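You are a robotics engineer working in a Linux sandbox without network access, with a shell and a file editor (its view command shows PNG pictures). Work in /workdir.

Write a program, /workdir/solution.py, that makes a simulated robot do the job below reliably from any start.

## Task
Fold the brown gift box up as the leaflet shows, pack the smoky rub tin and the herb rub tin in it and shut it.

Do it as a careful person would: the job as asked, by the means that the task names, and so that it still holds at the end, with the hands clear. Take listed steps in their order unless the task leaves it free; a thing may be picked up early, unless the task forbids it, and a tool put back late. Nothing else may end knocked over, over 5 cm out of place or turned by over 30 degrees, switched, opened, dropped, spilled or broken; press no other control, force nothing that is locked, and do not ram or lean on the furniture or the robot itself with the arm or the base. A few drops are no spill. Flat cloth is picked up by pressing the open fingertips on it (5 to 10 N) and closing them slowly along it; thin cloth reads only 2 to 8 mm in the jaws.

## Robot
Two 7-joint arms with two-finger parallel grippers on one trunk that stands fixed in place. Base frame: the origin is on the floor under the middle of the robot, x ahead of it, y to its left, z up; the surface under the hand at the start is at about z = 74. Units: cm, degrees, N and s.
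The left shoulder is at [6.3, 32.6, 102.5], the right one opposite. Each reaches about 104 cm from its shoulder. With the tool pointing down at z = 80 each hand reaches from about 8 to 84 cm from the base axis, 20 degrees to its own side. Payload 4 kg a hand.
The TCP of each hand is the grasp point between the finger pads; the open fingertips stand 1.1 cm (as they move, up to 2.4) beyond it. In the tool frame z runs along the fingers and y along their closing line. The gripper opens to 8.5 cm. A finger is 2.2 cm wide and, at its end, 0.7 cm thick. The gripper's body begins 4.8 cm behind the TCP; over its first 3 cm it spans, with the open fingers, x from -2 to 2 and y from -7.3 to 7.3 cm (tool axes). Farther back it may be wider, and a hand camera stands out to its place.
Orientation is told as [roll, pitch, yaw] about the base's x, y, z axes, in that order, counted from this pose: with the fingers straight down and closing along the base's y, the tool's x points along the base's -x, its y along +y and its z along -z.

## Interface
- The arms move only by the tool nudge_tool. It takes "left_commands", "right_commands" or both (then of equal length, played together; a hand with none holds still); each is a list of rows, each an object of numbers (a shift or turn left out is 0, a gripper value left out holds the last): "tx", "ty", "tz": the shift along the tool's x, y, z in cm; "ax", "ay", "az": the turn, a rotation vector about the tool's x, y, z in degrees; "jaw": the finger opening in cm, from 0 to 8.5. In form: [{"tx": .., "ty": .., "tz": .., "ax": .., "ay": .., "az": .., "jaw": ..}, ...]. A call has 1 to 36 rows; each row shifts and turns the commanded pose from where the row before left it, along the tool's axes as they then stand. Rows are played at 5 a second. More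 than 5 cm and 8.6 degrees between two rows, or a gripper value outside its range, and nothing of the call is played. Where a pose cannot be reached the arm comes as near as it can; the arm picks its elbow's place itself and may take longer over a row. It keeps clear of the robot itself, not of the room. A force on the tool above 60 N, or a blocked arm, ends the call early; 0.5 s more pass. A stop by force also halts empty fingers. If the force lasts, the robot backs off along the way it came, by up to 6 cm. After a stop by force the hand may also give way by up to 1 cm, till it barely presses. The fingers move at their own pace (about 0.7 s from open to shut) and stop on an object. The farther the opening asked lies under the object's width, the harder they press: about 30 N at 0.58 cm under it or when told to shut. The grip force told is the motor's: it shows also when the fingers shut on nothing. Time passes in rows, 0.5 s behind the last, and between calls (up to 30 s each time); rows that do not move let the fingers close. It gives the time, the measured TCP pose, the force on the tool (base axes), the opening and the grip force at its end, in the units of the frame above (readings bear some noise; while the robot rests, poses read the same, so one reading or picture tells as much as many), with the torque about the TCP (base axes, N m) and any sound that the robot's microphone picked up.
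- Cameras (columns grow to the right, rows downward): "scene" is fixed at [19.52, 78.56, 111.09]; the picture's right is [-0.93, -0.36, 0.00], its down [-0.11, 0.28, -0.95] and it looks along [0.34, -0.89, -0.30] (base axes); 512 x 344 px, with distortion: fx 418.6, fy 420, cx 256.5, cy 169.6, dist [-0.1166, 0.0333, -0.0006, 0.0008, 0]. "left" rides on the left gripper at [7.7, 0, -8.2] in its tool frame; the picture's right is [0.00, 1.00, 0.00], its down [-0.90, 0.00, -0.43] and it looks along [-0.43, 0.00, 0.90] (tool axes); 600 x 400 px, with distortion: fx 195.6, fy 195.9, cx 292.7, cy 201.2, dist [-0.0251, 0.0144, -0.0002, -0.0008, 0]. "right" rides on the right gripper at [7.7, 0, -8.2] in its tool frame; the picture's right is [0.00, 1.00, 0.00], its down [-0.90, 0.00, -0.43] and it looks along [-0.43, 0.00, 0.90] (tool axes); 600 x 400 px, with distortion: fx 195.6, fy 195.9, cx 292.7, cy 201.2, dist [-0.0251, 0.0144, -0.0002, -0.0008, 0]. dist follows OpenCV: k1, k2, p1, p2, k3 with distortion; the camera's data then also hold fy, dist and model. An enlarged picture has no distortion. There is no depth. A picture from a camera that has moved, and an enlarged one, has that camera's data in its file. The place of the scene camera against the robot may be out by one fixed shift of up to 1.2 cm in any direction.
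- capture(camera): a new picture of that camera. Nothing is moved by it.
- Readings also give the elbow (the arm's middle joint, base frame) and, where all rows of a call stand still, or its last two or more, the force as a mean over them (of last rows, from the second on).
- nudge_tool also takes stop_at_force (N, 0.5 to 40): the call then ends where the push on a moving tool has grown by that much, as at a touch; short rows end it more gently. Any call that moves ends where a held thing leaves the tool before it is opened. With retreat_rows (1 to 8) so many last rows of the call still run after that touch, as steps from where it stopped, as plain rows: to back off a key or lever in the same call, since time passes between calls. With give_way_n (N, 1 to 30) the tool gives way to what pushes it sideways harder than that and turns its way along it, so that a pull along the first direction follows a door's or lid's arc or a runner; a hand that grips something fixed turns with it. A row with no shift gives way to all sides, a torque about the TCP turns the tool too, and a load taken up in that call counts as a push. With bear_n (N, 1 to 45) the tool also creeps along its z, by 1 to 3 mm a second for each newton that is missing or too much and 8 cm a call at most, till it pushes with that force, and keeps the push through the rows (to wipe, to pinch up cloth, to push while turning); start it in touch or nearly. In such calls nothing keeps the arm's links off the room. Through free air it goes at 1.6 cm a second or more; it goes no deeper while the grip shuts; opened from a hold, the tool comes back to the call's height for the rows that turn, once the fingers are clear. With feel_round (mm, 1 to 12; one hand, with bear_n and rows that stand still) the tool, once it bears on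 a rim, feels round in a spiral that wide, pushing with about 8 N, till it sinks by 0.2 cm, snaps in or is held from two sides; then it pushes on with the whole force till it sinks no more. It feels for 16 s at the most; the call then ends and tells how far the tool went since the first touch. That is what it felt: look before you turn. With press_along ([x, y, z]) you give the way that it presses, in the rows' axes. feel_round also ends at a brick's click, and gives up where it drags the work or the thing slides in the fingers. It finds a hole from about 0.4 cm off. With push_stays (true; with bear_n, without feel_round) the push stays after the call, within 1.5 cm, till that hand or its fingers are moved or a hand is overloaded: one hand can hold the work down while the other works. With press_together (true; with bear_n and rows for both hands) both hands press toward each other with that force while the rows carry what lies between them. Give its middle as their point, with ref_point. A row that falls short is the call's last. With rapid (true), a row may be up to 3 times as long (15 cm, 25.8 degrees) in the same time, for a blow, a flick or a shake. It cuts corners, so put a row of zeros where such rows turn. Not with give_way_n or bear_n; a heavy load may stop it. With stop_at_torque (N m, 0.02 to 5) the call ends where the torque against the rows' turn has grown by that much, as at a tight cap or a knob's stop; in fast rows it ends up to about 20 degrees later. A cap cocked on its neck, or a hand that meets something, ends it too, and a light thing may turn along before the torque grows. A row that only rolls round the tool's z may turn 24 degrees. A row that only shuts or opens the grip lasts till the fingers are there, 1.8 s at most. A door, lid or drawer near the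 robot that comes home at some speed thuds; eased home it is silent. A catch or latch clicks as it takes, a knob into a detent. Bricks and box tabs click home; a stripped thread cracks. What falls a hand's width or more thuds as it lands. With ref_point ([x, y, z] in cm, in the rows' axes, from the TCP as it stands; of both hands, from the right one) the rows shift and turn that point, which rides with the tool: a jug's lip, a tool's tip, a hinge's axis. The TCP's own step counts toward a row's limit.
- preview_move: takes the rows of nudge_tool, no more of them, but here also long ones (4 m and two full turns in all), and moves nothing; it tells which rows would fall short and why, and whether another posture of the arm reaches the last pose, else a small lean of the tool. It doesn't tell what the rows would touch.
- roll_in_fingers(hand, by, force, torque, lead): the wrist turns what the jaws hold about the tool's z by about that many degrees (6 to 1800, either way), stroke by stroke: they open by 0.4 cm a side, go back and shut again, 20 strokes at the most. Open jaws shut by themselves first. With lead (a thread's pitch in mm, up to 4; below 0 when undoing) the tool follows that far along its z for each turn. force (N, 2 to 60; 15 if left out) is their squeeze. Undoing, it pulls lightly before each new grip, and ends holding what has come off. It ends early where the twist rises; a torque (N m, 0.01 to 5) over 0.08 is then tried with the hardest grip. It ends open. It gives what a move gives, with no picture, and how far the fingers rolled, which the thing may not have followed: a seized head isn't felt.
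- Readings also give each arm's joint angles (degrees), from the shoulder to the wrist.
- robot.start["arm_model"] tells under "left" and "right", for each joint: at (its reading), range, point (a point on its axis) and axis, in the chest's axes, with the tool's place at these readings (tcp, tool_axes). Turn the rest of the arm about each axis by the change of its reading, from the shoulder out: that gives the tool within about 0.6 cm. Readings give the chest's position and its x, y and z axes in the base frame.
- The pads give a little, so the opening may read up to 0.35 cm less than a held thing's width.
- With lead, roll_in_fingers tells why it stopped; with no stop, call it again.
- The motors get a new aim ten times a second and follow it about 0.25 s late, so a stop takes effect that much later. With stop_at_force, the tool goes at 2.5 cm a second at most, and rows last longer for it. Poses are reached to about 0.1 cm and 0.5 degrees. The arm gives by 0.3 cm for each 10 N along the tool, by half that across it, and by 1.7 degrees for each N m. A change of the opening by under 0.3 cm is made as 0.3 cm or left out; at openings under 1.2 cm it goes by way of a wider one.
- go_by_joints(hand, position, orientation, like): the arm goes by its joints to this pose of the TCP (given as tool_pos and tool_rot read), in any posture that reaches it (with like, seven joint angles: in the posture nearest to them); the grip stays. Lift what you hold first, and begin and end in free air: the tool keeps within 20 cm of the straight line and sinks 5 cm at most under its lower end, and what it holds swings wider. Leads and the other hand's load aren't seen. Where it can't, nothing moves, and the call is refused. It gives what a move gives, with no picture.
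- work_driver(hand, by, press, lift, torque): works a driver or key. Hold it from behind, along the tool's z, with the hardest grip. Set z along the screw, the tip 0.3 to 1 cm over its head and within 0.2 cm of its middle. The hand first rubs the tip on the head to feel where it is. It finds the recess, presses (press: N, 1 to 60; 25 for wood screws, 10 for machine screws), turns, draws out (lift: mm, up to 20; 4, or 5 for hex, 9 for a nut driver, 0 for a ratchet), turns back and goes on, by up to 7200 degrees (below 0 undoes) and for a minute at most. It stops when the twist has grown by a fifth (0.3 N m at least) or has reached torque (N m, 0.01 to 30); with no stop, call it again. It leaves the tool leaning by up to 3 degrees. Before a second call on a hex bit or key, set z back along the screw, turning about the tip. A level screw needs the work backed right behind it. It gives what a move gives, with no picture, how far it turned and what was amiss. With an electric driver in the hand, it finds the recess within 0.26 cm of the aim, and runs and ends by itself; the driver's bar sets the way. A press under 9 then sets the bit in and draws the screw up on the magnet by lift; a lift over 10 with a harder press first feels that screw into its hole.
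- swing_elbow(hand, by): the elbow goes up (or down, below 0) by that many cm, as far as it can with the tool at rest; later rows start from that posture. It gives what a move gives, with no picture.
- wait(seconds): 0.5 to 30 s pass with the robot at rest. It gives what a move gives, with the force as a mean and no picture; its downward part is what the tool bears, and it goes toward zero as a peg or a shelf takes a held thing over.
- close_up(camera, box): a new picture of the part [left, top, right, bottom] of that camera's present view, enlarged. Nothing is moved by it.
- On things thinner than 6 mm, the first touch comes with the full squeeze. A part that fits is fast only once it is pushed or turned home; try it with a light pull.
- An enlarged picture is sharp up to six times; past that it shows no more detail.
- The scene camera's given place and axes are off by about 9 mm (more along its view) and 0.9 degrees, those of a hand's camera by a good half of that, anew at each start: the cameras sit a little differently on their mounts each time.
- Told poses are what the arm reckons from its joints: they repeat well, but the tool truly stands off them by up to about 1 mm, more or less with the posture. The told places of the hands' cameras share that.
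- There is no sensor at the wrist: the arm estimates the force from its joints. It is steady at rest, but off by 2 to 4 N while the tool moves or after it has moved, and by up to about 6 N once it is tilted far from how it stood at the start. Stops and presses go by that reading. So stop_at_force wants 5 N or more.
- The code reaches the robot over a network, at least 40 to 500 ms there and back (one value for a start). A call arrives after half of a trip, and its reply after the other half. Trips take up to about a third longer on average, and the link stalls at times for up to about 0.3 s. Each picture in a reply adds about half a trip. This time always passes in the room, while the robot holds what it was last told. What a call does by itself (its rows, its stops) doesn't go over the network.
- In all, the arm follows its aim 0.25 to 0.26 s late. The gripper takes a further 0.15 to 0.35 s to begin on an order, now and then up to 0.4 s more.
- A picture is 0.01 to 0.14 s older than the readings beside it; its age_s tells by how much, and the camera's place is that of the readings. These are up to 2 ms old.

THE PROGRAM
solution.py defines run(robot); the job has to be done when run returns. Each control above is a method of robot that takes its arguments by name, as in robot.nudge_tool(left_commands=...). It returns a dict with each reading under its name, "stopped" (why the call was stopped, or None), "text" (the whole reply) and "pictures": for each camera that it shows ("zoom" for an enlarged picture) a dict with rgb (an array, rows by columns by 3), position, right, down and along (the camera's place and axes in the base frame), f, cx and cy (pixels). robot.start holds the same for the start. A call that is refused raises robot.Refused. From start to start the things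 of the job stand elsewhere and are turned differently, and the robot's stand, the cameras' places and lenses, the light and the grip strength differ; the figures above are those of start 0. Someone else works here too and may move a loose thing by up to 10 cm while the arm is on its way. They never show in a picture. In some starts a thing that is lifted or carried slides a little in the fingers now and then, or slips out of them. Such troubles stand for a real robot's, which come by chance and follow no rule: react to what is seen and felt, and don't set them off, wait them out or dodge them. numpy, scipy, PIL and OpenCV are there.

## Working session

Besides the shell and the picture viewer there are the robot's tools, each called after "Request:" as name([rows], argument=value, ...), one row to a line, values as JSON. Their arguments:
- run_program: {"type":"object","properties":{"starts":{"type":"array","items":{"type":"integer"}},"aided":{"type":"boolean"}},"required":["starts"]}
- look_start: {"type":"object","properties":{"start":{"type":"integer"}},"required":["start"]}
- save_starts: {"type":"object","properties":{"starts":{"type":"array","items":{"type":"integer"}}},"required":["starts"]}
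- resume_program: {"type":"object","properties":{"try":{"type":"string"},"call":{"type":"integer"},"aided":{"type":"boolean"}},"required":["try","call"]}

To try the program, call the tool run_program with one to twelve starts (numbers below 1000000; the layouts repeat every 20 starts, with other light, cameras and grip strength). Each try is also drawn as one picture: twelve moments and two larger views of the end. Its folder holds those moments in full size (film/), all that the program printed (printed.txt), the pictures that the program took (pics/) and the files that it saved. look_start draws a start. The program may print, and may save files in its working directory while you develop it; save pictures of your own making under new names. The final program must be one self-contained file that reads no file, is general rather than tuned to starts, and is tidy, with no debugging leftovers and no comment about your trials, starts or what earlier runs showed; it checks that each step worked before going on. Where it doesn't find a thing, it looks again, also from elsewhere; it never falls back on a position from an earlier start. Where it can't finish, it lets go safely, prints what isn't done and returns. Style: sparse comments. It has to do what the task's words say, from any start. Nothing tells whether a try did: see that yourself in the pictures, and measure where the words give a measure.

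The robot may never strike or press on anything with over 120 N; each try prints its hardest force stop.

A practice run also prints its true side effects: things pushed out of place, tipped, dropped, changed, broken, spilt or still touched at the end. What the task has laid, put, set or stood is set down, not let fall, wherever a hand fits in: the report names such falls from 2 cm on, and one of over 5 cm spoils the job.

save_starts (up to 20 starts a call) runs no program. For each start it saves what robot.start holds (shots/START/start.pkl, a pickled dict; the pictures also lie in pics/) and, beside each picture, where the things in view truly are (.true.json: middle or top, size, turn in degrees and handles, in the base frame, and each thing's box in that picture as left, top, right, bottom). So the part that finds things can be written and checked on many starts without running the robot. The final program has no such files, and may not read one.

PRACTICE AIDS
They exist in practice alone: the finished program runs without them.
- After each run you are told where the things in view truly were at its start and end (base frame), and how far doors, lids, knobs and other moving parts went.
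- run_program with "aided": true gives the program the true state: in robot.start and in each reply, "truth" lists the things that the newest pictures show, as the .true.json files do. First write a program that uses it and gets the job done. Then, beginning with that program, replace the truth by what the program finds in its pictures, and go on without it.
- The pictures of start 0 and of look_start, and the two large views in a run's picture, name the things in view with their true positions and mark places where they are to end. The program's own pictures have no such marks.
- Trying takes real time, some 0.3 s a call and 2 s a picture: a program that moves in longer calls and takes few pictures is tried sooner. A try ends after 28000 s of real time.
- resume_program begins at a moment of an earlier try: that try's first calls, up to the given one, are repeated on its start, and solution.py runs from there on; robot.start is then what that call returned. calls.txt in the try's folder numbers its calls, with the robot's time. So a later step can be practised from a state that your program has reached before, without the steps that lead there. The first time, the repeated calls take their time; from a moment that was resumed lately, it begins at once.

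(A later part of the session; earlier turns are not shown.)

```bash
cd /workdir && cat runs/057_start244/printed.txt && grep -n "" runs/057_start244/calls.txt | sed -n 255,345p | cut -c1-200
```

```text
Trying again: the smoky rub tin is not to be seen
Trying again: the smoky rub tin is not to be seen
Not done, from packing the herb rub tin on: the smoky rub tin is not to be seen
255:255 610.6 s capture
256:256 613.5 s nudge_tool
257:257 616.1 s nudge_tool
258:258 617.0 s nudge_tool
259:259 617.1 s capture
260:260 618.3 s nudge_tool
261:261 618.4 s capture
262:262 619.8 s nudge_tool
263:263 621.8 s nudge_tool
264:264 622.5 s nudge_tool
265:265 624.7 s nudge_tool
266:266 626.6 s nudge_tool
267:267 628.8 s nudge_tool
268:268 629.9 s nudge_tool
269:269 631.7 s nudge_tool
270:270 633.8 s nudge_tool
271:271 637.1 s nudge_tool
272:272 639.0 s nudge_tool
273:273 639.1 s capture
274:274 639.2 s capture
275:275 642.0 s nudge_tool
276:276 645.3 s nudge_tool
277:277 646.3 s nudge_tool
278:278 646.4 s capture
279:279 647.6 s nudge_tool
280:280 647.7 s capture
281:281 649.5 s nudge_tool
282:282 650.7 s nudge_tool
283:283 651.5 s nudge_tool
284:284 653.0 s nudge_tool
285:285 654.1 s nudge_tool
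286:286 656.5 s nudge_tool
287:287 657.6 s nudge_tool
288:288 659.4 s nudge_tool
289:289 660.8 s nudge_tool
290:290 663.3 s nudge_tool
291:291 665.3 s nudge_tool
292:292 665.3 s capture
293:293 665.4 s capture
294:294 667.5 s nudge_tool
295:295 668.8 s nudge_tool
296:296 668.9 s capture
297:297 669.0 s capture
298:298 671.4 s nudge_tool
299:299 672.7 s nudge_tool
300:300 672.8 s capture
301:301 672.9 s capture
302:302 674.0 s nudge_tool
303:303 676.0 s nudge_tool
304:304 676.7 s nudge_tool
305:305 678.7 s nudge_tool
306:306 678.7 s capture
307:307 678.9 s capture
308:308 680.0 s nudge_tool
309:309 683.3 s nudge_tool
310:310 684.0 s nudge_tool
311:311 687.4 s nudge_tool
312:312 687.4 s capture
313:313 687.5 s capture
314:314 688.6 s nudge_tool
315:315 691.2 s nudge_tool
316:316 692.0 s nudge_tool
317:317 694.5 s nudge_tool
318:318 694.6 s capture
319:319 694.7 s capture
320:320 695.8 s nudge_tool
321:321 697.8 s nudge_tool
322:322 698.5 s nudge_tool
323:323 700.6 s nudge_tool
324:324 700.7 s capture
325:325 700.8 s capture
326:326 701.9 s nudge_tool
327:327 703.9 s nudge_tool
328:328 704.6 s nudge_tool
329:329 706.7 s nudge_tool
330:330 706.8 s capture
331:331 706.9 s capture
332:332 708.9 s nudge_tool
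333:333 710.2 s nudge_tool
334:334 710.3 s capture
335:335 710.4 s capture
336:336 712.7 s nudge_tool
337:337 714.1 s nudge_tool
338:338 714.1 s capture
339:339 714.2 s capture
340:340 715.4 s nudge_tool
341:341 717.4 s nudge_tool
342:342 718.1 s nudge_tool
343:343 720.1 s nudge_tool
344:344 720.1 s capture
345:345 720.2 s capture
```

```bash
cd /workdir && cat src/h_job.py
```

```text
TRIES = 4


def lookout(hand, target, jaw, yaw=90, tilt=30, distance=39):
    """The pose in which a hand's camera sees this point clear of the fingers."""
    R = turn(Z, -SIDE[hand] * yaw) @ DOWN @ turn(Y, tilt)
    return Pose(target + R @ (distance * sin(6) - 7.7, 0, 8.2 + finger_length(jaw) - distance), R, jaw)


class Eyes:
    def __init__(self, arms):
        self.arms = arms
        self.errors = {hand: np.zeros(6) for hand in HANDS}

    def view(self, hand, reply=None):
        reply = reply or self.arms.robot.capture(camera=hand)
        return View(reply['pictures'][hand], self.errors[hand], self.arms.spheres())

    def look(self, target, yaw=90, tilt=30, apart=0):
        """Both hands' views of a point. The hand that is more in the other's way moves first; one that is held up goes again."""
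        arms = self.arms
        turns = sorted(HANDS, key=lambda one: SIDE[one] * (target[1] - arms.aim[one].tip[1]))
        for hand in itertools.islice(turns, TRIES):
            try:
                arms.travel(hand, lookout(hand, target - Y * SIDE[hand] * apart, arms.aim[hand].jaw, yaw, tilt), 24, 50)
            except Failed:
                turns.append(hand)
        return [self.view(hand) for hand in HANDS]

    def look_again(self, target, count):
        return self.look(target, *((90, 30, 0), (200, 0, 15), (130, 20, 5))[count % 3])


class Job:
    def __init__(self, robot):
        self.arms = Arms(robot)
        self.eyes = Eyes(self.arms)
        self.troubles = Failed, robot.Refused
        self.box = self.bench = self.plan = None
        self.views, self.lifts, self.folds, self.tins, self.locked = [], [], {}, {}, set()

    def survey(self):
        """Finds the flat blank. Its views from all round also tell how the cameras sit on their mounts."""
        card, errors = Card({}), list(self.eyes.errors.values())
        anywhere = lambda views: search(views, card, Frame(48, 0, 0), 27.5, 180, True)
        views = [self.eyes.view(hand, self.arms.robot.start) for hand in HANDS]
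        box = anywhere(views)
        for count in range(TRIES):
            target = np.clip(box.point((0, 5, 0)), (36, -25, 0), (58, 25, TABLE))
            views += self.eyes.look_again(target, 1 + count // 2) + self.eyes.look(target)
            for error in errors:
                error[:] = 0
            box = fit(views[-4:], anywhere(views[-1:] if count % 2 else views[-2:]), {}, errors=errors, reaches=(12, 9, 6, 4, 3))
            kept = [view for view in views if match([view], card, best_frame([view], card, box, 1, 2)) > 0.3]
            box = fit(kept, box, {}, errors=errors, reaches=(6, 4, 3, 2, 1.5))
            if all(match([view], card, box) > 0.35 for view in views[-4:]):
                self.box, self.views, self.bench = box, kept, Bench(kept, box)
                return
        raise Failed('the blank is not to be seen')

    def look(self, *outcomes):
        """Finds the box anew, and the angles of the creases that a step may have changed."""
        for count in range(TRIES):
            views = self.eyes.look_again(self.box.point((0, 3, 1)), count)
            box, folds, quality = locate(views, self.box, self.folds, outcomes or [{}])
            if quality > 0.35:
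                self.box, self.folds, self.views = box, folds, views
                return
        raise Failed('the box is not to be seen')

    def tin_near(self, views, name, reach):
        place = find_tin(views, name, self.tins[name][:2], (reach, reach))
        if place is not None and self.in_box(place):
            place = find_tin(views, name, place[:2], (2, 2), TABLE + CARD)
        return place

    def other_tin(self, name):
        return self.tins[TINS[1 - TINS.index(name)]]

    def in_box(self, place):
        return bool(self.locked) and bool((np.abs(self.box.local(place)[:2]) < (SIDE_X, HALF_DEPTH)).all())

    def seek_tin(self, name, views=()):
        """Finds a tin anywhere on the table, in these views or in new ones."""
        near = np.clip(self.tins.get(name, self.box)[:2], (38, -24), (56, 18))
        looks = (self.eyes.look(np.array([*target, TABLE])) for target in (near, (45, 18), (45, -24), (56, 0), (38, 0)))
        for seen in itertools.chain([views] if views else [], looks):
            place = find_tin(seen, name)
            if place is not None:
                self.tins[name] = place
                return
        raise Failed(f'the {name} rub tin is not to be seen')

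    def stand_aside(self, hand):
        self.arms.travel(hand, aside(hand, self.box, self.arms.aim[hand].jaw), 14, 50)

    def release(self, hand):
        """A hand that is still low opens and draws back; a tin is first lowered on to what is under it."""
        arms, here = self.arms, self.arms.aim[hand]
        if arms.width(hand) > 2 and arms.reading[hand + '_grasp_force'] > 10:
            arms.go(hand, here.but(Z * (TABLE + 0.6 - here.tip[2]), step=SLOW), stop_at_force=8)
        if arms.aim[hand].tip[2] < TABLE + 20 and arms.width(hand) > 0.1 and arms.reading[hand + '_grasp_force'] > 10:
            free = arms.measured(hand, min(arms.width(hand) + 2, OPEN))
            arms.go(hand, free, free, free)
            arms.go(hand, free.backed(7, step=EASY))

    def let_go(self):
        for hand in HANDS:
            with contextlib.suppress(*self.troubles):
                self.release(hand)

    def see_to(self, done, step, *outcomes):
        """Takes a step and looks at its outcome, until it is done."""
        for _ in range(TRIES):
            try:
                if done():
                    return
                step()
            except self.troubles as trouble:
                print(f'Trying again: {trouble}')
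                self.let_go()
            self.look(*outcomes)
        if not done():
            raise Failed('it did not work in several tries')

    def card_points(self):
        return placed(np.array([self.box[:3]]), Card(self.folds).points)[0]

    def things_about(self, name):
        raised = [point for point in self.card_points() if point[2] > TABLE + 0.7]
        return np.array([*raised, self.other_tin(name)]), np.r_[[CARD / 2] * len(raised), TIN_RADIUS]

    def right_tin(self, name, frame, on_edge):
        """Takes a tin that has tumbled to the side of the box, and tips it over there."""
        self.tins[name] = place = frame.point(Z * (TIN_HEIGHT + 1.3 * on_edge))
        arms, hand, things, places = self.arms, tin_hand(self.tins, name), self.things_about(name), self.bench.places_for_tins()
        spot = places[np.linalg.norm(places - self.box.of(hand).point((23, -1, 0)), axis=1).argmin()]
        taking = tongs_on_edge(hand, frame, things) if on_edge else Tongs(hand).turned_clear(place, 6.2, things)
        tongs, jaw = taking._replace(yaw=Tongs(hand).yaw + 90 * (taking.width == TIN_HEIGHT)), taking.width + 1.1
        self.stand_aside(OTHER[hand])
        arms.travel(hand, taking.pose(place, 13, jaw), 13)
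        take_tin(arms, taking, place, jaw)
        arms.go(hand, taking.pose(place, 9, step=EASY), tongs.pose(spot, 9, step=2.5))
        if not tongs.hold(arms):
            raise Failed(f'the {name} rub tin is not in the fingers')
        self.tins[name] = spot
        set_tin(arms, tongs, spot, 1.3 * on_edge, jaw)
        for standing in (True,) if on_edge else (False, True):
            tip_tin(arms, hand, spot, standing)

    def regain_tin(self, name):
        """Finds a tin that is lost, and turns its label up if it has tumbled."""
        for _ in range(TRIES):
            self.look()
            bare = find_bare_tin(self.views, self.bench, self.other_tin(name))
            if not bare:
                break
            self.right_tin(name, *bare)
        self.seek_tin(name, self.views)

    def pick_tin(self, name, goal):
        """Looks on the way down, as the tin may have been moved."""
        arms, hand, things = self.arms, tin_hand(self.tins, name), self.things_about(name)
        self.stand_aside(OTHER[hand])
        for _ in range(TRIES):
            tongs = Tongs(hand) if self.in_box(goal) else tongs_for(arms, hand, self.tins[name], goal)
            jaw, heights = (8, (13, 5)) if tongs.gap(self.tins[name], 8, things) > 1.5 else (6.2, (13, 8.5))
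            tongs = tongs.turned_clear(self.tins[name], jaw, things)
            arms.travel(hand, tongs.pose(self.tins[name], heights[0], jaw), heights[0])
            for height in heights:
                arms.go(hand, *[tongs.pose(self.tins[name], height, jaw)] * 2)
                place = self.tin_near([self.eyes.view(hand)], name, 12)
                if place is None:
                    self.regain_tin(name)
                    raise Failed(f'the {name} rub tin is not where it was')
                moved, self.tins[name] = math.dist(place[:2], self.tins[name][:2]) > 1.5, place
                if moved:
                    break
            else:
                take_tin(arms, tongs, place, jaw)
                return tongs
        raise Failed(f'the {name} rub tin keeps moving')

    def move_tin(self, name, goal):
        arms, taking, points = self.arms, self.pick_tin(name, goal), self.card_points()
        tongs = Tongs(taking.hand) if self.in_box(goal) else taking
        things, start = np.array([*points[points[:, 2] < TABLE + 6], self.other_tin(name)]), self.tins[name]
        detour = round_the_lid(self.box, start) if self.in_box(goal) and not self.in_box(start) else []
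        for waypoints in tin_way(taking, tongs, [start, *detour, goal], things):
            if tongs.hold(arms):
                arms.go(tongs.hand, *waypoints)
        if not tongs.hold(arms):
            self.regain_tin(name)
            raise Failed(f'the {name} rub tin is not in the fingers')
        self.tins[name] = goal
        set_tin(arms, tongs, goal, *((0.4, 5.7) if self.in_box(goal) else (0, 8)))

    def follow_tins(self):
        for name in TINS:
            place = self.tin_near(self.views, name, 13)
            if place is not None:
                self.tins[name] = place
            elif self.in_box(self.tins[name]):
                self.regain_tin(name)

    def parking(self):
        self.follow_tins()
        return plan_parking(self.arms, self.bench, self.tins, self.plan.swept) or {}

    def park_tin(self):
        self.move_tin(*next(iter(self.parking().items())))

    def clear_table(self):
        self.see_to(lambda: not self.parking(), self.park_tin)

    def check_place(self):
        """A last look before a hand goes down, as the box may have been moved."""
        views, card = [self.eyes.view(hand) for hand in HANDS], Card(self.folds)
        near = best_frame(views, card, self.box)
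        if match(views, card, near) < 0.3 or not close(near, self.box, 0.8, 3):
            raise Failed('the box has been moved')

    def hold(self, handle):
        angle = self.folds['front wall']
        self.arms.travel(handle.hand, over_handle(self.box, handle, angle), 24)
        self.check_place()
        take_handle(self.arms, self.box, handle, angle)
        self.check_grip(handle.hand)

    def check_grip(self, hand):
        if not 0.1 < self.arms.width(hand) < 0.7:
            raise Failed(f'the card is not in the {hand} hand')

    def lift_front(self):
        arms, first = self.arms, self.box
        self.plan = make_plan(arms, self.bench, first, self.tins, self.lifts)
        self.clear_table()
        if not close(first, self.box, 2, 5):
            raise Failed('the blank has been moved')
        box, (handle, bearing, camera) = self.box, self.plan[:3]
        self.lifts.append((handle.hand, bearing, camera))
        for hand in HANDS:
            self.stand_aside(hand)
        arms.travel(handle.hand, edge_pusher(box, handle, 0, -1.2, 3, FAST))
        arms.travel(OTHER[handle.hand], anchor(box, handle, bearing, camera, 3))
        self.check_place()
        lift_front_wall(arms, box, handle, bearing, camera)
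        self.stand_aside(OTHER[handle.hand])
        self.check_grip(handle.hand)
        self.folds['front wall'] = 70

    def handle_angle(self):
        return max(self.folds['front wall'], 72)

    def carry_to(self, goal):
        """The hand has the front wall."""
        handle = self.plan.handle
        carry(self.arms, handle, route(self.bench, Card(self.folds), self.box, goal), self.handle_angle())
        self.check_grip(handle.hand)
        self.box = goal

    def fold_front(self):
        if self.folds.get('front wall', 0) < 35:
            self.lift_front()
        else:
            self.stand_aside(OTHER[self.plan.handle.hand])
            self.hold(self.plan.handle)
        self.carry_to(self.plan.back)
        overfold(self.arms, self.box, self.plan.handle)
        drop_handle(self.arms, self.box, self.plan.handle)

    def shift(self, goal):
        self.stand_aside(OTHER[self.plan.handle.hand])
        self.hold(self.plan.handle)
        self.carry_to(goal)
        drop_handle(self.arms, self.box, self.plan.handle, self.handle_angle())

    def bring(self, goal, step):
        self.see_to(lambda: close(self.box, goal, 3, 8), lambda: step(goal))

    def fold_back(self):
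        arms, handle = self.arms, self.plan.handle
        self.bring(self.plan.back, self.shift)
        self.stand_aside(OTHER[handle.hand])
        self.hold(handle)
        wall = self.folds.get('back wall', 0)
        lid = wall + self.folds.get('lid', 0)
        height = lid_grip(self.box, 0, wall, lid).tip[2] - TABLE
        if height < 5:
            clamp_flat_lid(arms, self.box, handle, height)
        else:
            clamp_raised_lid(arms, self.box, handle, wall, lid)
        for hand in HANDS:
            self.check_grip(hand)
        fold_back_wall(arms, self.box, handle, wall, lid)
        drop_handle(arms, self.box, handle)

    def hold_down(self, hand):
        """The other hand holds the front wall upright and the floor down, so that this one can work at its side."""
        self.clear_table()
        self.bring(self.plan.sides, self.shift)
        box, handle, angle = self.box.of(hand), side_holder(hand), self.folds['front wall']
        self.arms.travel(handle.hand, over_handle(box, handle, angle), 24)
        self.check_place()
        take_handle(self.arms, box, handle, angle)
        self.check_grip(handle.hand)
        press_handle(self.arms, box, handle, 90)
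        return box, handle

    def ears_out(self, hand):
        return [end for end, name in ((BACK, 'back'), (FRONT, 'front')) if self.folds.get(f'{hand} {name} ear', 0) < 60]

    def fold_ears(self, hand):
        box, handle = self.hold_down(hand)
        # A back wall that leans in jams its ear on the side flap. Till an ear props it up, the holding hand leans on it.
        unpropped = all(len(self.ears_out(one)) == 2 for one in HANDS)
        for end in self.ears_out(hand):
            press_handle(self.arms, box, handle, *((100, 112, 123) if unpropped and end == BACK else (90,)))
            if not fold_ear(self.arms, hand, box, end):
                break
        press_handle(self.arms, box, handle, 90)
        drop_handle(self.arms, box, handle, 76)

    def side_up(self, hand):
        return self.folds.get(f'{hand} outer wall', 0) >= 82

    def fold_side(self, hand):
        """A side that stays up without a click of its tab is pressed home once more."""
        self.locked.discard(hand)
        box, handle = self.hold_down(hand)
        half_rolled = self.folds.get(f'{hand} wall top', 0) + self.folds.get(f'{hand} inner wall', 0) > 45
        if half_rolled:
            catch_side(self.arms, hand, box)
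        else:
            raise_side(self.arms, hand, box, handle, self.side_up(OTHER[hand]))
        roll_inner_wall(self.arms, hand, box, 90 if half_rolled else 0)
        if lock_inner_wall(self.arms, hand, box) or self.side_up(hand):
            self.locked.add(hand)
        drop_handle(self.arms, box, handle, 88)

    def tin_spot(self, name):
        """Where a tin belongs: at the end of the box that the other one leaves free."""
        other = self.other_tin(name)
        side = -np.sign(self.box.local(other)[0]) if self.in_box(other) else SIDE[tin_hand(self.tins, name)]
        return self.box.point((2.9 * side, 0.2, 0))

    def packed(self, name):
        self.follow_tins()
        return self.in_box(self.tins[name]) and self.box.local(self.tins[name])[0] * np.sign(self.box.local(self.tin_spot(name))[0]) > 2.4

    def pack(self, name):
        self.move_tin(name, self.tin_spot(name))

    def lid_angle(self):
        return self.folds['lid'] + 1.6 * (self.folds['back wall'] - 90)

    def hold_lid(self, hand):
        self.arms.travel(hand, over_lid(self.box.of(hand), self.lid_angle()), 26)
        self.check_place()
        take_lid(self.arms, hand, self.box, self.lid_angle())
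        self.check_grip(hand)

    def bend_wing(self, hand):
        self.hold_lid(OTHER[hand])
        fold_wing(self.arms, hand, self.box)
        drop_lid(self.arms, OTHER[hand], self.box, -18)

    def shift_by_lid(self, goal):
        hand = self.plan.closer
        self.stand_aside(OTHER[hand])
        self.hold_lid(hand)
        carry_by_lid(self.arms, hand, route(self.bench, Card(self.folds), self.box, goal))
        self.check_grip(hand)
        self.box = goal
        drop_lid_upward(self.arms, hand, goal)

    def fold_tuck(self):
        hand = self.plan.closer
        self.stand_aside(OTHER[hand])
        self.arms.travel(hand, over_tuck(self.box.of(hand), self.lid_angle()), 26)
        self.check_place()
        take_tuck(self.arms, hand, self.box, self.lid_angle())
        self.check_grip(hand)
        bend_tuck(self.arms, hand, self.box)

    def shut(self):
        self.stand_aside(self.plan.closer)
        tuck_in(self.arms, self.plan.closer, self.box)

    def steps(self):
        """Does the job, and names each part of it before it begins."""
        folded = lambda name, least: lambda: self.folds.get(name, 0) >= least
        yield 'finding the blank and the tins'
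        self.survey()
        for name in TINS:
            self.seek_tin(name, self.views)
        yield 'folding the front wall'
        self.see_to(folded('front wall', 55), self.fold_front, {'front wall': 66})
        yield 'folding the back wall'
        self.see_to(folded('back wall', 83), self.fold_back, STANDING, BUCKLED)
        for hand in HANDS:
            yield f'folding the {hand} ears'
            self.see_to(lambda: not self.ears_out(hand), lambda: self.fold_ears(hand), at_side(hand, EARS_IN))
        for hand in HANDS[::-1]:
            yield f'locking the {hand} side wall'
            self.see_to(lambda: hand in self.locked and self.side_up(hand), lambda: self.fold_side(hand),
                        {**at_side(hand, LOCKED), 'front wall': 86, 'back wall': 89}, *[at_side(hand, sprung) for sprung in SPRUNG])
            self.folds.update(at_side(hand, LOCKED))
        for name in TINS:
            yield f'packing the {name} rub tin'
            self.see_to(lambda: self.packed(name), lambda: self.pack(name))
        for hand in (self.plan.closer, OTHER[self.plan.closer]):
            yield f'folding the {hand} wing'
            self.see_to(folded(f'{hand} wing', 76), lambda: self.bend_wing(hand), {'lid': -24, f'{hand} wing': 87})
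        yield 'bending the tuck'
        self.bring(self.plan.closing, self.shift_by_lid)
        self.see_to(folded('tuck', 35), self.fold_tuck, {'lid': 25, 'tuck': 51})
        yield 'shutting the lid'
        self.see_to(folded('lid', 84), self.shut, {'lid': 90, 'tuck': 88})


def run(robot):
    job, part = Job(robot), None
    try:
        for part in job.steps():
            pass
    except job.troubles as trouble:
        print(f'Not done, from {part} on: {trouble}')
        job.let_go()
        for hand in HANDS:
            with contextlib.suppress(*job.troubles):
                job.arms.rise(hand, 24)
```

View /workdir/runs/057_start244/film.png

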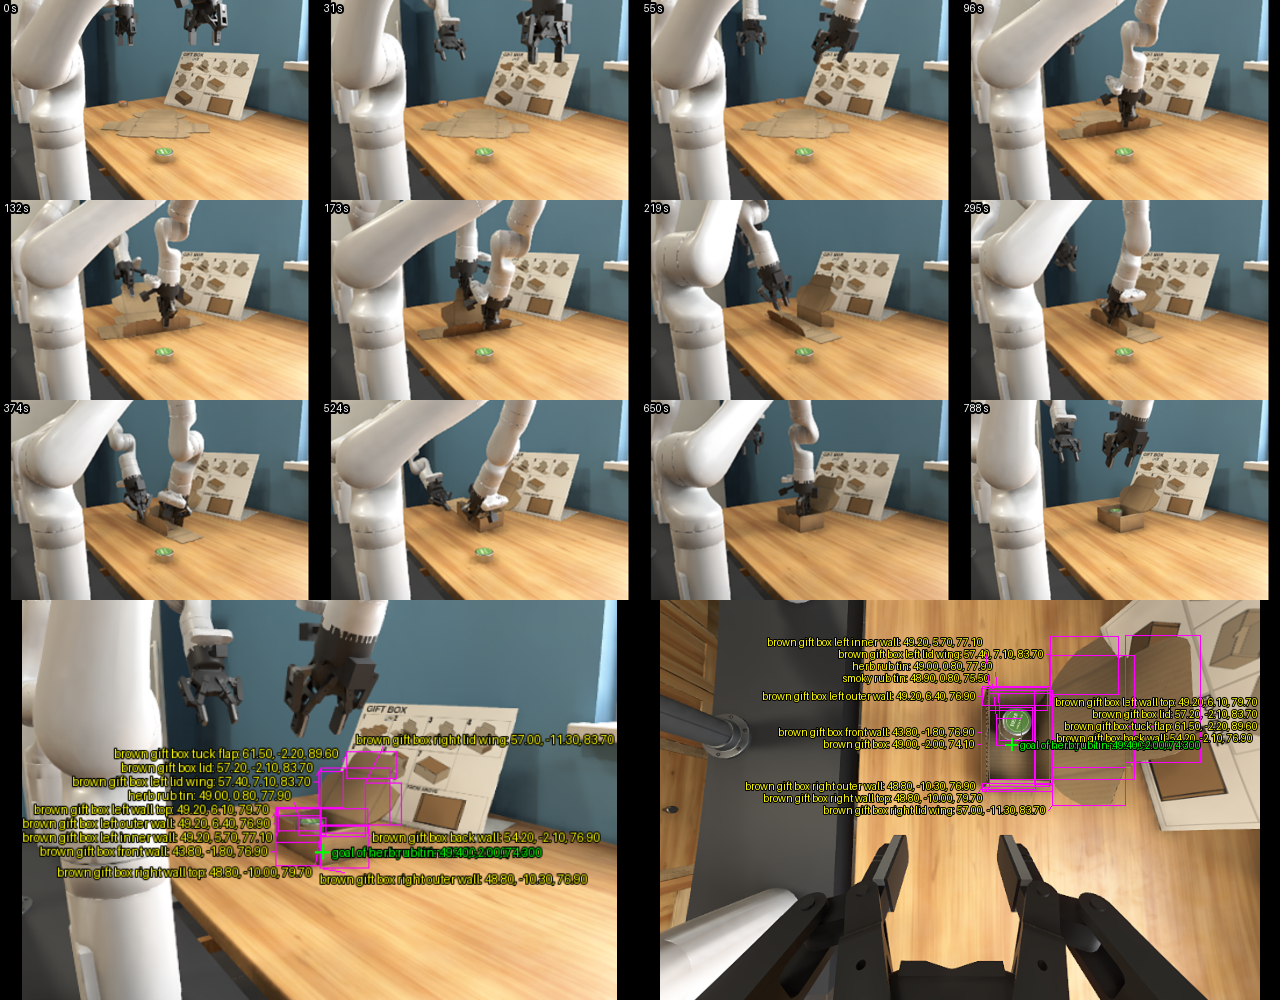

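```bash
cd /workdir && cat tmp/m1.py | head -40; ls runs/057_start244/ runs/057_start244/pics | tail -90 | tr '\n' ' '; cat src/c_eyes.py
```

```text
import sys,glob,json,cv2,numpy as np
d=sys.argv[1]; t0,t1=map(float,sys.argv[2:4])
caps=[l.split() for l in open(d+'/calls.txt') if 'capture' in l]
pics=sorted(p for p in glob.glob(d+'/pics/*.png') if not p.split('/')[-1].startswith('000'))
ims=[]
for c,p in zip(caps,pics):
    t=float(c[1])
    if t0<=t<=t1:
        im=cv2.imread(p); j=json.load(open(p[:-3]+'json'))
        print(c[:2],p.split('/')[-1],j['position'],j['along'])
        cv2.putText(im,f"{c[0]} {t} {p.split('/')[-1]}",(5,20),0,0.6,(0,0,255),2)
        ims.append(cv2.resize(im,(390,260),interpolation=cv2.INTER_AREA))
while len(ims)%4: ims.append(ims[0]*0)
cv2.imwrite('tmp/a.png',np.vstack([np.hstack(ims[i:i+4]) for i in range(0,len(ims),4)]))
317_right.json 317_right.png 321_right.json 321_right.png 323_right.json 323_right.png 336_left.json 336_left.png 337_right.json 337_right.png 340_left.json 340_left.png 341_right.json 341_right.png 344_left.json 344_left.png 345_right.json 345_right.png 350_left.json 350_left.png 351_right.json 351_right.png 357_left.json 357_left.png 358_right.json 358_right.png 363_left.json 363_left.png 364_right.json 364_right.png 369_left.json 369_left.png 370_right.json 370_right.png 375_left.json 375_left.png 376_right.json 376_right.png 379_left.json 379_left.png 380_right.json 380_right.png 383_left.json 383_left.png 384_right.json 384_right.png 390_left.json 390_left.png 391_right.json 391_right.png 396_left.json 396_left.png 397_right.json 397_right.png 402_left.json 402_left.png 403_right.json 403_right.png 408_left.json 408_left.png 409_right.json 409_right.png 414_left.json 414_left.png 415_right.json 415_right.png 418_left.json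 418_left.png 419_right.json 419_right.png 422_left.json 422_left.png 423_right.json 423_right.png 429_left.json 429_left.png 430_right.json 430_right.png 435_left.json 435_left.png 436_right.json 436_right.png 441_left.json 441_left.png 442_right.json 442_right.png 447_left.json 447_left.png 448_right.json 448_right.png 

class View:
    """A picture without distortion. error is its camera's shift and turn on the mount, shared by that camera's pictures."""

    def __init__(self, picture, error, spheres):
        self.K = np.array([[picture['f'], 0, picture['cx']], [0, picture.get('fy', picture['f']), picture['cy']], [0, 0, 1]])
        self.size = picture['rgb'].shape[1::-1]
        maps = cv2.initUndistortRectifyMap(self.K, np.array(picture.get('dist', np.zeros(5)), float), None, self.K, self.size, cv2.CV_32FC1)
        self.rgb = cv2.remap(picture['rgb'], *maps, cv2.INTER_CUBIC, borderMode=cv2.BORDER_REPLICATE)
        self.told_axes, self.told_place = np.array([picture[k] for k in ('right', 'down', 'along')]), np.array(picture['position'])
        self.error, self.spheres = error, spheres
        logs = np.log(cv2.GaussianBlur(self.rgb.astype(np.float32), (0, 0), 0.8) + 12)
        self.warmth, self.redness = logs[..., 0] - logs[..., 2], logs[..., 0] - logs[..., 1]
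        self.lightness = logs.mean(2)
        gy, gx = np.gradient(np.dstack([self.lightness, 2 * self.warmth]), axis=(0, 1))
        self.tensor = np.dstack([(gx * gx).sum(2), (gy * gy).sum(2), (gx * gy).sum(2)])
        xx, yy, xy = self.tensor.transpose(2, 0, 1)
        self.grain = np.dstack([yy - xx, -2 * xy]) / (xx + yy + 0.05 ** 2)[..., None]

    @property
    def place(self):
        return self.told_place + self.error[:3] @ self.told_axes

    def project(self, points):
        lens = self.K @ cv2.Rodrigues(np.radians(self.error[3:]))[0] @ self.told_axes
        q = (points - self.place.astype(points.dtype)) @ lens.T.astype(points.dtype)
        return q[..., :2] / np.maximum(q[..., 2:], 1e-3)

    def sees(self, points):
        """Which points are in the picture and not behind the robot."""
        pixels, (centres, radii) = self.project(points), self.spheres
        rays, to_centres = points - self.place, centres - self.place
        lengths = np.linalg.norm(rays, axis=1)[:, None]
        ahead = rays / lengths @ to_centres.T
        distances = np.linalg.norm(to_centres, axis=1)
        hidden = (distances ** 2 - ahead ** 2 < radii ** 2) & (ahead > 0) & (ahead < lengths) & (distances > radii + 0.5)
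        return ((pixels > 4) & (pixels < np.subtract(self.size, 5))).all(1) & ~hidden.any(1)

    def heading(self, points, directions):
        pixels = self.project(points)
        step = self.project(points + directions * 0.1) - pixels
        return pixels, step / (np.linalg.norm(step, axis=-1, keepdims=True) + 1e-9)

    def agreement(self, points, directions, blur):
        """How well edges in the picture run along these lines, from -1 to 1. Rows of lines in, rows of numbers out."""
        pixels, heading = self.heading(points.astype(np.float32), directions.astype(np.float32))
        grain = sample(cv2.GaussianBlur(self.grain, (0, 0), blur) if blur else self.grain, pixels)
        u, v = heading[..., 0], heading[..., 1]
        return grain[..., 0] * (u * u - v * v) + grain[..., 1] * 2 * u * v

    def nearest_edges(self, points, directions, reach):
        """Where the picture's edges cross the normals of these lines: pixels, normals and weights."""
        pixels, heading = self.heading(points, directions)
        normals, steps = heading[:, ::-1] * (1, -1), np.arange(-reach, reach + 0.1, 0.25)
        tensor = sample(self.tensor, pixels[:, None] + normals[:, None] * steps[:, None])
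        u, v = normals.T[..., None]
        strength = np.sqrt(np.maximum(tensor[..., 0] * u * u + tensor[..., 1] * v * v + 2 * tensor[..., 2] * u * v, 0))
        strength = ndimage.gaussian_filter1d(strength, 2, axis=1)
        best = (strength * (1 - 0.5 * (steps / reach) ** 2)).argmax(1)
        peak = strength[np.arange(len(best)), best]
        return pixels + normals * steps[best, None], normals, np.clip(peak / 0.06 - 0.3, 0, 1)


def sample(image, pixels):
    return cv2.remap(image, np.ascontiguousarray(pixels, np.float32), None, cv2.INTER_LINEAR)


def placed(frames, points, shift=True):
    """The same points in each of these frames, given as rows of x, y and yaw."""
    c, s = np.cos(np.radians(frames[:, 2:])), np.sin(np.radians(frames[:, 2:]))
    x, y, z = points.T
    return np.stack([c * x - s * y + frames[:, :1] * shift, s * x + c * y + frames[:, 1:2] * shift, z + TABLE * shift + 0 * c], -1)


def in_sight(view, card, box):
    points, directions, seen = card.edges(box.local(view.place))
    return points, directions, seen & view.sees(placed(np.array([box[:3]]), points)[0])


def scores(views, card, box, frames, blur, most=1000, anywhere=False):
    """How well the card matches the pictures in each of these frames, which lie about the box unless it may be anywhere."""
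    total, count = np.zeros(len(frames)), 0
    for view in views:
        points, directions, seen = card.edges(Z * 99) if anywhere else in_sight(view, card, box)
        chosen = np.flatnonzero(seen)[::max(1, round(seen.sum() / most))]
        if len(chosen):
            pixels = blur * view.K[0, 0] / np.linalg.norm(view.place - box.point((0, 0, 0)))
            for i in range(0, len(frames), 8000):
                part = frames[i:i + 8000].astype(np.float32)
                total[i:i + 8000] += view.agreement(placed(part, points[chosen]), placed(part, directions[chosen], False), pixels).sum(1)
            count += len(chosen)
    return total / max(count, 60)


def around(box, reach, step, swing, turn_step):
    shifts, turns = np.arange(-reach, reach + 0.01, step), np.arange(-swing, swing + 0.01, turn_step)
    return np.stack(np.meshgrid(shifts, shifts, turns), -1).reshape(-1, 3) + box[:3]


def best_frame(views, card, box, reach=1.5, swing=6):
    for frames, blur in (((reach, 0.5, swing, 2), 0.3), ((0.4, 0.2, 2, 1), 0.12)):
        frames = around(box, *frames)
        box = Frame(*frames[scores(views, card, box, frames, blur, 200).argmax()])
    return box


def search(views, card, box, reach, swing, anywhere=False):
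    """The frame in which the card matches best, from a rough search and a closer one about each of its peaks."""
    frames = around(box, reach, 1.25, swing, 5)
    rough, found = scores(views, card, box, frames, 0.65, 100, anywhere), []
    for _ in range(8):
        peak = frames[rough.argmax()]
        rough[(np.linalg.norm(frames[:, :2] - peak[:2], axis=1) < 3) & (np.abs(wrap(frames[:, 2] - peak[2])) < 12)] = -1
        found.append(best_frame(views, card, Frame(*peak)))
    return max(found, key=lambda frame: match(views, card, frame))


def match(views, card, box):
    return float(scores(views, card, box, np.array([box[:3]]), 0.08)[0])


def evidence(views, card, box):
    """Edges that show speak for a guess and missing ones against it. Each spot of a picture counts once."""
    frame, total = np.array([box[:3]]), 0.0
    for view in views:
        points, directions, seen = in_sight(view, card, box)
        points, directions = placed(frame, points[seen]), placed(frame, directions[seen], False)
        if seen.any():
            pixels = view.project(points[0])
            crowd = spatial.cKDTree(pixels).query_ball_point(pixels, 1.8, return_length=True)
            total += ((view.agreement(points, directions, 0.6)[0] - 0.25) / crowd).sum()
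    return total


def scan(views, folds, box, name, low, high):
    """The angle at which a crease matches the pictures best. It takes some evidence to leave the one that is guessed."""
    angles = [folds[name], *np.arange(low, high + 1, 4)]
    return max(angles, key=lambda angle: evidence(views, Card({**folds, name: angle}), box) - min(abs(angle - folds[name]) / 8, 4))


def fit(views, box, folds, names=(), errors=(), reaches=(3, 2, 1.5)):
    """Fits the box's frame to the pictures' edges, and with it the named folds and the cameras' errors, in place."""
    for reach in reaches:
        card, frame, pairs = Card(folds), np.array([box[:3]]), []
        for view in views:
            points, directions, seen = in_sight(view, card, box)
            if seen.any():
                found = view.nearest_edges(placed(frame, points[seen])[0], placed(frame, directions[seen], False)[0], reach)
                pairs.append((view, seen, (points - card.points)[seen], *found))
        start = np.concatenate([box[:3], [folds[name] for name in names], *errors])
        usual = np.r_[start[:3 + len(names)], np.zeros(6 * len(errors))]
        firmness = np.r_[1, 1, 0.5, [0.2] * len(names), [3] * 6 * len(errors)]

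        def misses(values):
            folds.update(zip(names, values[3:]))
            for error, new in zip(errors, values[3 + len(names):].reshape(-1, 6)):
                error[:] = new
            points = (Card(folds) if names else card).points
            gaps = [((view.project(placed(values[None, :3], points[seen] + face)[0]) - pixels) * normals).sum(1) * weights
                    for view, seen, face, pixels, normals, weights in pairs]
            gaps = np.concatenate([*gaps, []])
            return np.r_[gaps / np.hypot(1, gaps / 1.5), (values - usual) * firmness]

        values = optimize.least_squares(misses, start, max_nfev=10).x
        misses(values)
        box = Frame(*values[:3])
    return box


def close(a, b, distance, swing):
    return math.dist(a[:2], b[:2]) < distance and abs(wrap(a.yaw - b.yaw)) < swing


def locate(views, box, before, outcomes):
    """The box's frame and folds after a step that has left the folds as before or as in one of the outcomes, and how well they match."""
    found, aim = [], outcomes[0]
    names = [name for name in PANELS if name in aim or name in before and name in ('front wall', 'back wall', 'lid')]
    for reach in (0, 12):
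        for outcome in [*outcomes, {}] if aim else [{}]:
            folds = {**dict.fromkeys(aim, 0), **before, **outcome}
            frame = search(views, Card(folds), box, reach, 40) if reach else best_frame(views, Card(folds), box)
            for name in names:
                ends = folds[name], aim.get(name, folds[name]), before.get(name, 0)
                folds[name] = scan(views, folds, frame, name, min(ends) - 12, max(ends) + 12)
            frame = fit(views, frame, folds, names)
            found.append((evidence(views, Card(folds), frame) + 3 * (outcome is aim), frame, folds))
        _, frame, folds = max(found, key=lambda one: one[0])
        quality = match(views, Card(folds), frame)
        if quality > 0.42:
            break
    return frame, folds, quality


def grid(low, high, step, z):
    x, y = np.mgrid[low[0]:high[0]:step, low[1]:high[1]:step]
    return np.dstack([x, y, np.full_like(x, z)])


def from_above(view, points, *images):
    """What the view shows at a grid of points, and where it shows them."""
    pixels = view.project(points)
    seen = view.sees(points[::3, ::3].reshape(-1, 3)).reshape(points[::3, ::3].shape[:2])
    return seen.repeat(3, 0).repeat(3, 1)[:points.shape[0], :points.shape[1]], *[sample(image, pixels) for image in images]


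def label_in(view, name, low, high, step, z):
    """The best likeness of a tin's lid, a coloured disc in a bare rim: its score and place."""
    points = grid(np.subtract(low, 3), np.add(high, 3), step, z)
    colour = view.redness - 0.33 if name == 'smoky' else np.minimum(-view.redness, view.warmth - view.redness)
    seen, colour = from_above(view, points, colour)
    x, y = np.mgrid[-round(3 / step):round(3 / step) + 1, -round(3 / step):round(3 / step) + 1] * step
    radius, sector = np.hypot(x, y), np.arctan2(y, x) // (math.pi / 3) % 6
    mean = lambda image, mask: cv2.filter2D(image.astype(np.float32), -1, (mask / mask.sum()).astype(np.float32), borderType=cv2.BORDER_CONSTANT)
    disc, rim = (radius > 1.2) & (radius < 2.05), (radius > 2.15) & (radius < 2.55)
    steps = np.array([mean(colour, disc & (sector == i)) - mean(colour, rim & (sector == i)) for i in range(6)])
    score = (steps.min(0) + steps.mean(0)) / 2 * (mean(seen, radius < 2.6) > 0.9) * (mean(colour, radius < 2) > 0.03)
    best = np.unravel_index(score.argmax(), score.shape)
    return float(score[best]), points[best]


def find_tin(views, name, near=(50, -8), reach=(38, 62), floor=TABLE):
    found = [(*label_in(view, name, np.subtract(near, reach), np.add(near, reach), 0.2, floor + TIN_HEIGHT), view) for view in views]
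    score, place, view = max(found, key=lambda one: one[0])
    return label_in(view, name, place[:2] - 0.6, place[:2] + 0.6, 0.08, place[2])[1] if score > 0.09 else None


def find_bare_tin(views, bench, other):
    """A tin that shows no label is a spot of grey on wood or card. Returns its frame and whether it stands on edge, or None."""
    spots, points = 0, bench.points + Z * 3.5
    for view in views:
        seen, warmth, redness = from_above(view, points, view.warmth, view.redness)
        grey = np.clip(1.8 - 4 * np.abs(warmth) - 2 * np.abs(redness), 0, 1)
        spots += seen * (ndimage.gaussian_filter(grey, 2) - 2 * ndimage.gaussian_filter(grey, 8)) / len(views)
    spots *= (bench.inside > 2) & (bench.clear > 2) & (np.linalg.norm(points[..., :2] - other[:2], axis=2) > 3.3)
    if spots.max() < 0.2:
        return None
    rough = Frame(*points.reshape(-1, 3)[spots.argmax(), :2], 0)
    flat, standing = best_frame(views, Rims(False), rough, 2.5, 0), best_frame(views, Rims(True), rough, 2.5, 90)
    if match(views, Rims(False), flat) > 0.6:
        return (flat, False) if all(find_tin(views, name, flat[:2], (1, 1)) is None for name in TINS) else None
    return (standing, True) if match(views, Rims(True), standing) > 0.3 else None


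def adjoining(seed, mask):
    """The part of a mask that is joined to the seed by more than a thin link."""
    return ndimage.binary_propagation(seed, mask=ndimage.binary_opening(mask | seed, iterations=3)) & mask


class Bench:
    """A map of the table: how far each place is from its edge, and from what stands on it or is far out and not seen to be bare."""
    LOW, HIGH, STEP = (5, -80), (110, 70), 0.5

    def __init__(self, views, box):
        points = grid(self.LOW, self.HIGH, self.STEP, TABLE)
        local = (points - box.point((0, 0, 0))) @ turn(Z, box.yaw)
        blank = np.any([within(outline, local.reshape(-1, 3)) for _, outline in PANELS.values()], 0).reshape(points.shape[:2])
        blank = ndimage.binary_dilation(blank, iterations=3)
        near, ayes, noes = ndimage.binary_dilation(blank, iterations=8) & ~blank, 0, 0
        for view in views:
            seen, warmth, redness, rgb = from_above(view, points, view.warmth, view.redness, view.rgb)
            if (seen & near).sum() > 100:
                wood = seen & (warmth > 0.5 * np.percentile(warmth[seen & near], 70)) & (redness > 0.05)
                wood = adjoining(blank, wood)
                ayes, noes = ayes + wood, noes + (seen & ~wood & (rgb.max(2) < 245))
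        cells = np.argwhere(adjoining(blank, (ayes >= 2) & (ayes > noes) & ~blank))[:, ::-1].astype(np.int32)
        top = cv2.fillConvexPoly(np.zeros(blank.shape, np.uint8), cv2.convexHull(cells), 1) > 0
        unknown = (top | (points[..., 0] > 58)) & (ayes <= noes) & ~blank
        standing = ndimage.binary_dilation(ndimage.binary_opening(unknown, iterations=8), iterations=8, mask=unknown)
        self.points = points
        self.inside = (ndimage.distance_transform_edt(np.pad(top, 1))[1:-1, 1:-1] - ndimage.distance_transform_edt(~top)) * self.STEP
        self.clear = ndimage.distance_transform_edt(~(standing | (points[..., 0] < 14))) * self.STEP

    def at(self, field, points):
        cells = np.round((np.asarray(points)[..., :2] - self.LOW) / self.STEP).astype(int)
        return field[np.clip(cells[..., 0], 0, field.shape[0] - 1), np.clip(cells[..., 1], 0, field.shape[1] - 1)]

    def places_for_tins(self):
        return self.points[::2, ::2][(self.inside[::2, ::2] > 4.5) & (self.clear[::2, ::2] > 8)]
```

```bash
cd /workdir && python3 tmp/m1.py runs/057_start244 605 673; grep -n "def tin_hand" -A12 src/*.py; sed -n 1,30p dev/resume.py
```

```text
['254', '610.5'] 296_left.png [51.23, 13.68, 110.83] [0.0022, -0.0792, -0.9968]
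['255', '610.6'] 297_right.png [51.41, -18.19, 110.71] [0.0028, 0.0826, -0.9966]
['259', '617.1'] 302_right.png [28.43, -21.55, 96.4] [0.2871, -0.3163, -0.9041]
['261', '618.4'] 304_right.png [28.4, -21.38, 88.36] [0.2904, -0.3179, -0.9025]
['273', '639.1'] 316_left.png [51.27, 13.66, 110.86] [0.0015, -0.0744, -0.9972]
['274', '639.2'] 317_right.png [51.35, -18.12, 110.78] [0.0024, 0.0809, -0.9967]
['278', '646.4'] 321_right.png [43.91, 0.9, 96.91] [0.2909, -0.3172, -0.9026]
['280', '647.7'] 323_right.png [43.79, 0.86, 92.48] [0.2913, -0.3172, -0.9025]
['292', '665.3'] 336_left.png [51.49, 13.78, 110.84] [0.0016, -0.0766, -0.9971]
['293', '665.4'] 337_right.png [51.68, -17.98, 110.82] [0.0056, 0.0775, -0.997]
['296', '668.9'] 340_left.png [51.89, 13.85, 110.84] [0.0024, -0.0765, -0.9971]
['297', '669.0'] 341_right.png [52.04, -17.97, 110.79] [0.0056, 0.0777, -0.997]
['300', '672.8'] 344_left.png [44.72, 12.86, 109.75] [0.0028, -0.0764, -0.997]
['301', '672.9'] 345_right.png [44.89, -18.92, 109.8] [0.0054, 0.0777, -0.997]
src/g_plan.py:116:def tin_hand(tins, name):
src/g_plan.py-117-    return 'left' if tins[name][1] >= max(place[1] for place in tins.values()) else 'right'
src/g_plan.py-118-
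src/g_plan.py-119-
src/g_plan.py-120-def tongs_for(arms, hand, *places):
src/g_plan.py-121-    """Upright jaws, unless the arm needs them tilted to reach these places."""
src/g_plan.py-122-    strain = lambda tongs: max(3, stretch(arms, hand, [tongs.pose(place, height) for place in places for height in (0, 13)]))
src/g_plan.py-123-    return min((Tongs(hand, tilt) for tilt in (0, 12, -12, 24, -24)), key=strain)
src/g_plan.py-124-
src/g_plan.py-125-
src/g_plan.py-126-def make_plan(arms, bench, box, tins, tried):
src/g_plan.py-127-    flat, standing, tray = Card({'front wall': 70}), Card(STANDING), Card(TRAY)
src/g_plan.py-128-
"""resume.py RUN T: writes tmp/state.py, which makes run() go on from the look nearest to T; prints the call."""
import sys,pickle,zlib,base64
def recs(p):
    f=open(p,'rb')
    while True:
        try: yield pickle.load(f)
        except EOFError: return
if __name__=='__main__':
    run,T=sys.argv[1],float(sys.argv[2]); R=list(recs(f'/workdir/runs/{run}/rec.pk'))
    s=min((d for k,d in R if k=='state'),key=lambda d:abs(d['t']-T))
    model=pickle.load(open('/workdir/shots/17/start.pkl','rb'))['arm_model']
    open('/workdir/tmp/state.py','w').write(f'''
import zlib, base64
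STATE, MODEL = _pickle.loads(zlib.decompress(base64.b64decode({base64.b64encode(zlib.compress(pickle.dumps((s,model))))!r})))
def resumed(robot):
    robot.start.setdefault('arm_model', MODEL); robot.start.setdefault('chest position', [0, 0, 102.47]); _take(robot.start)
    job = Job(robot); load_state(job, STATE); job.views = [job.eyes.view(h) for h in HANDS]; return job
def main(job): go_on(job)
def run(robot):
    try: main(resumed(robot))
    except Exception:
        import traceback; log(traceback.format_exc())
''')
    print([l for l in open(f'/workdir/runs/{run}/calls.txt') if f" {s['t']:.1f} s" in l], {k:round(v) for k,v in s['folds'].items()})
```

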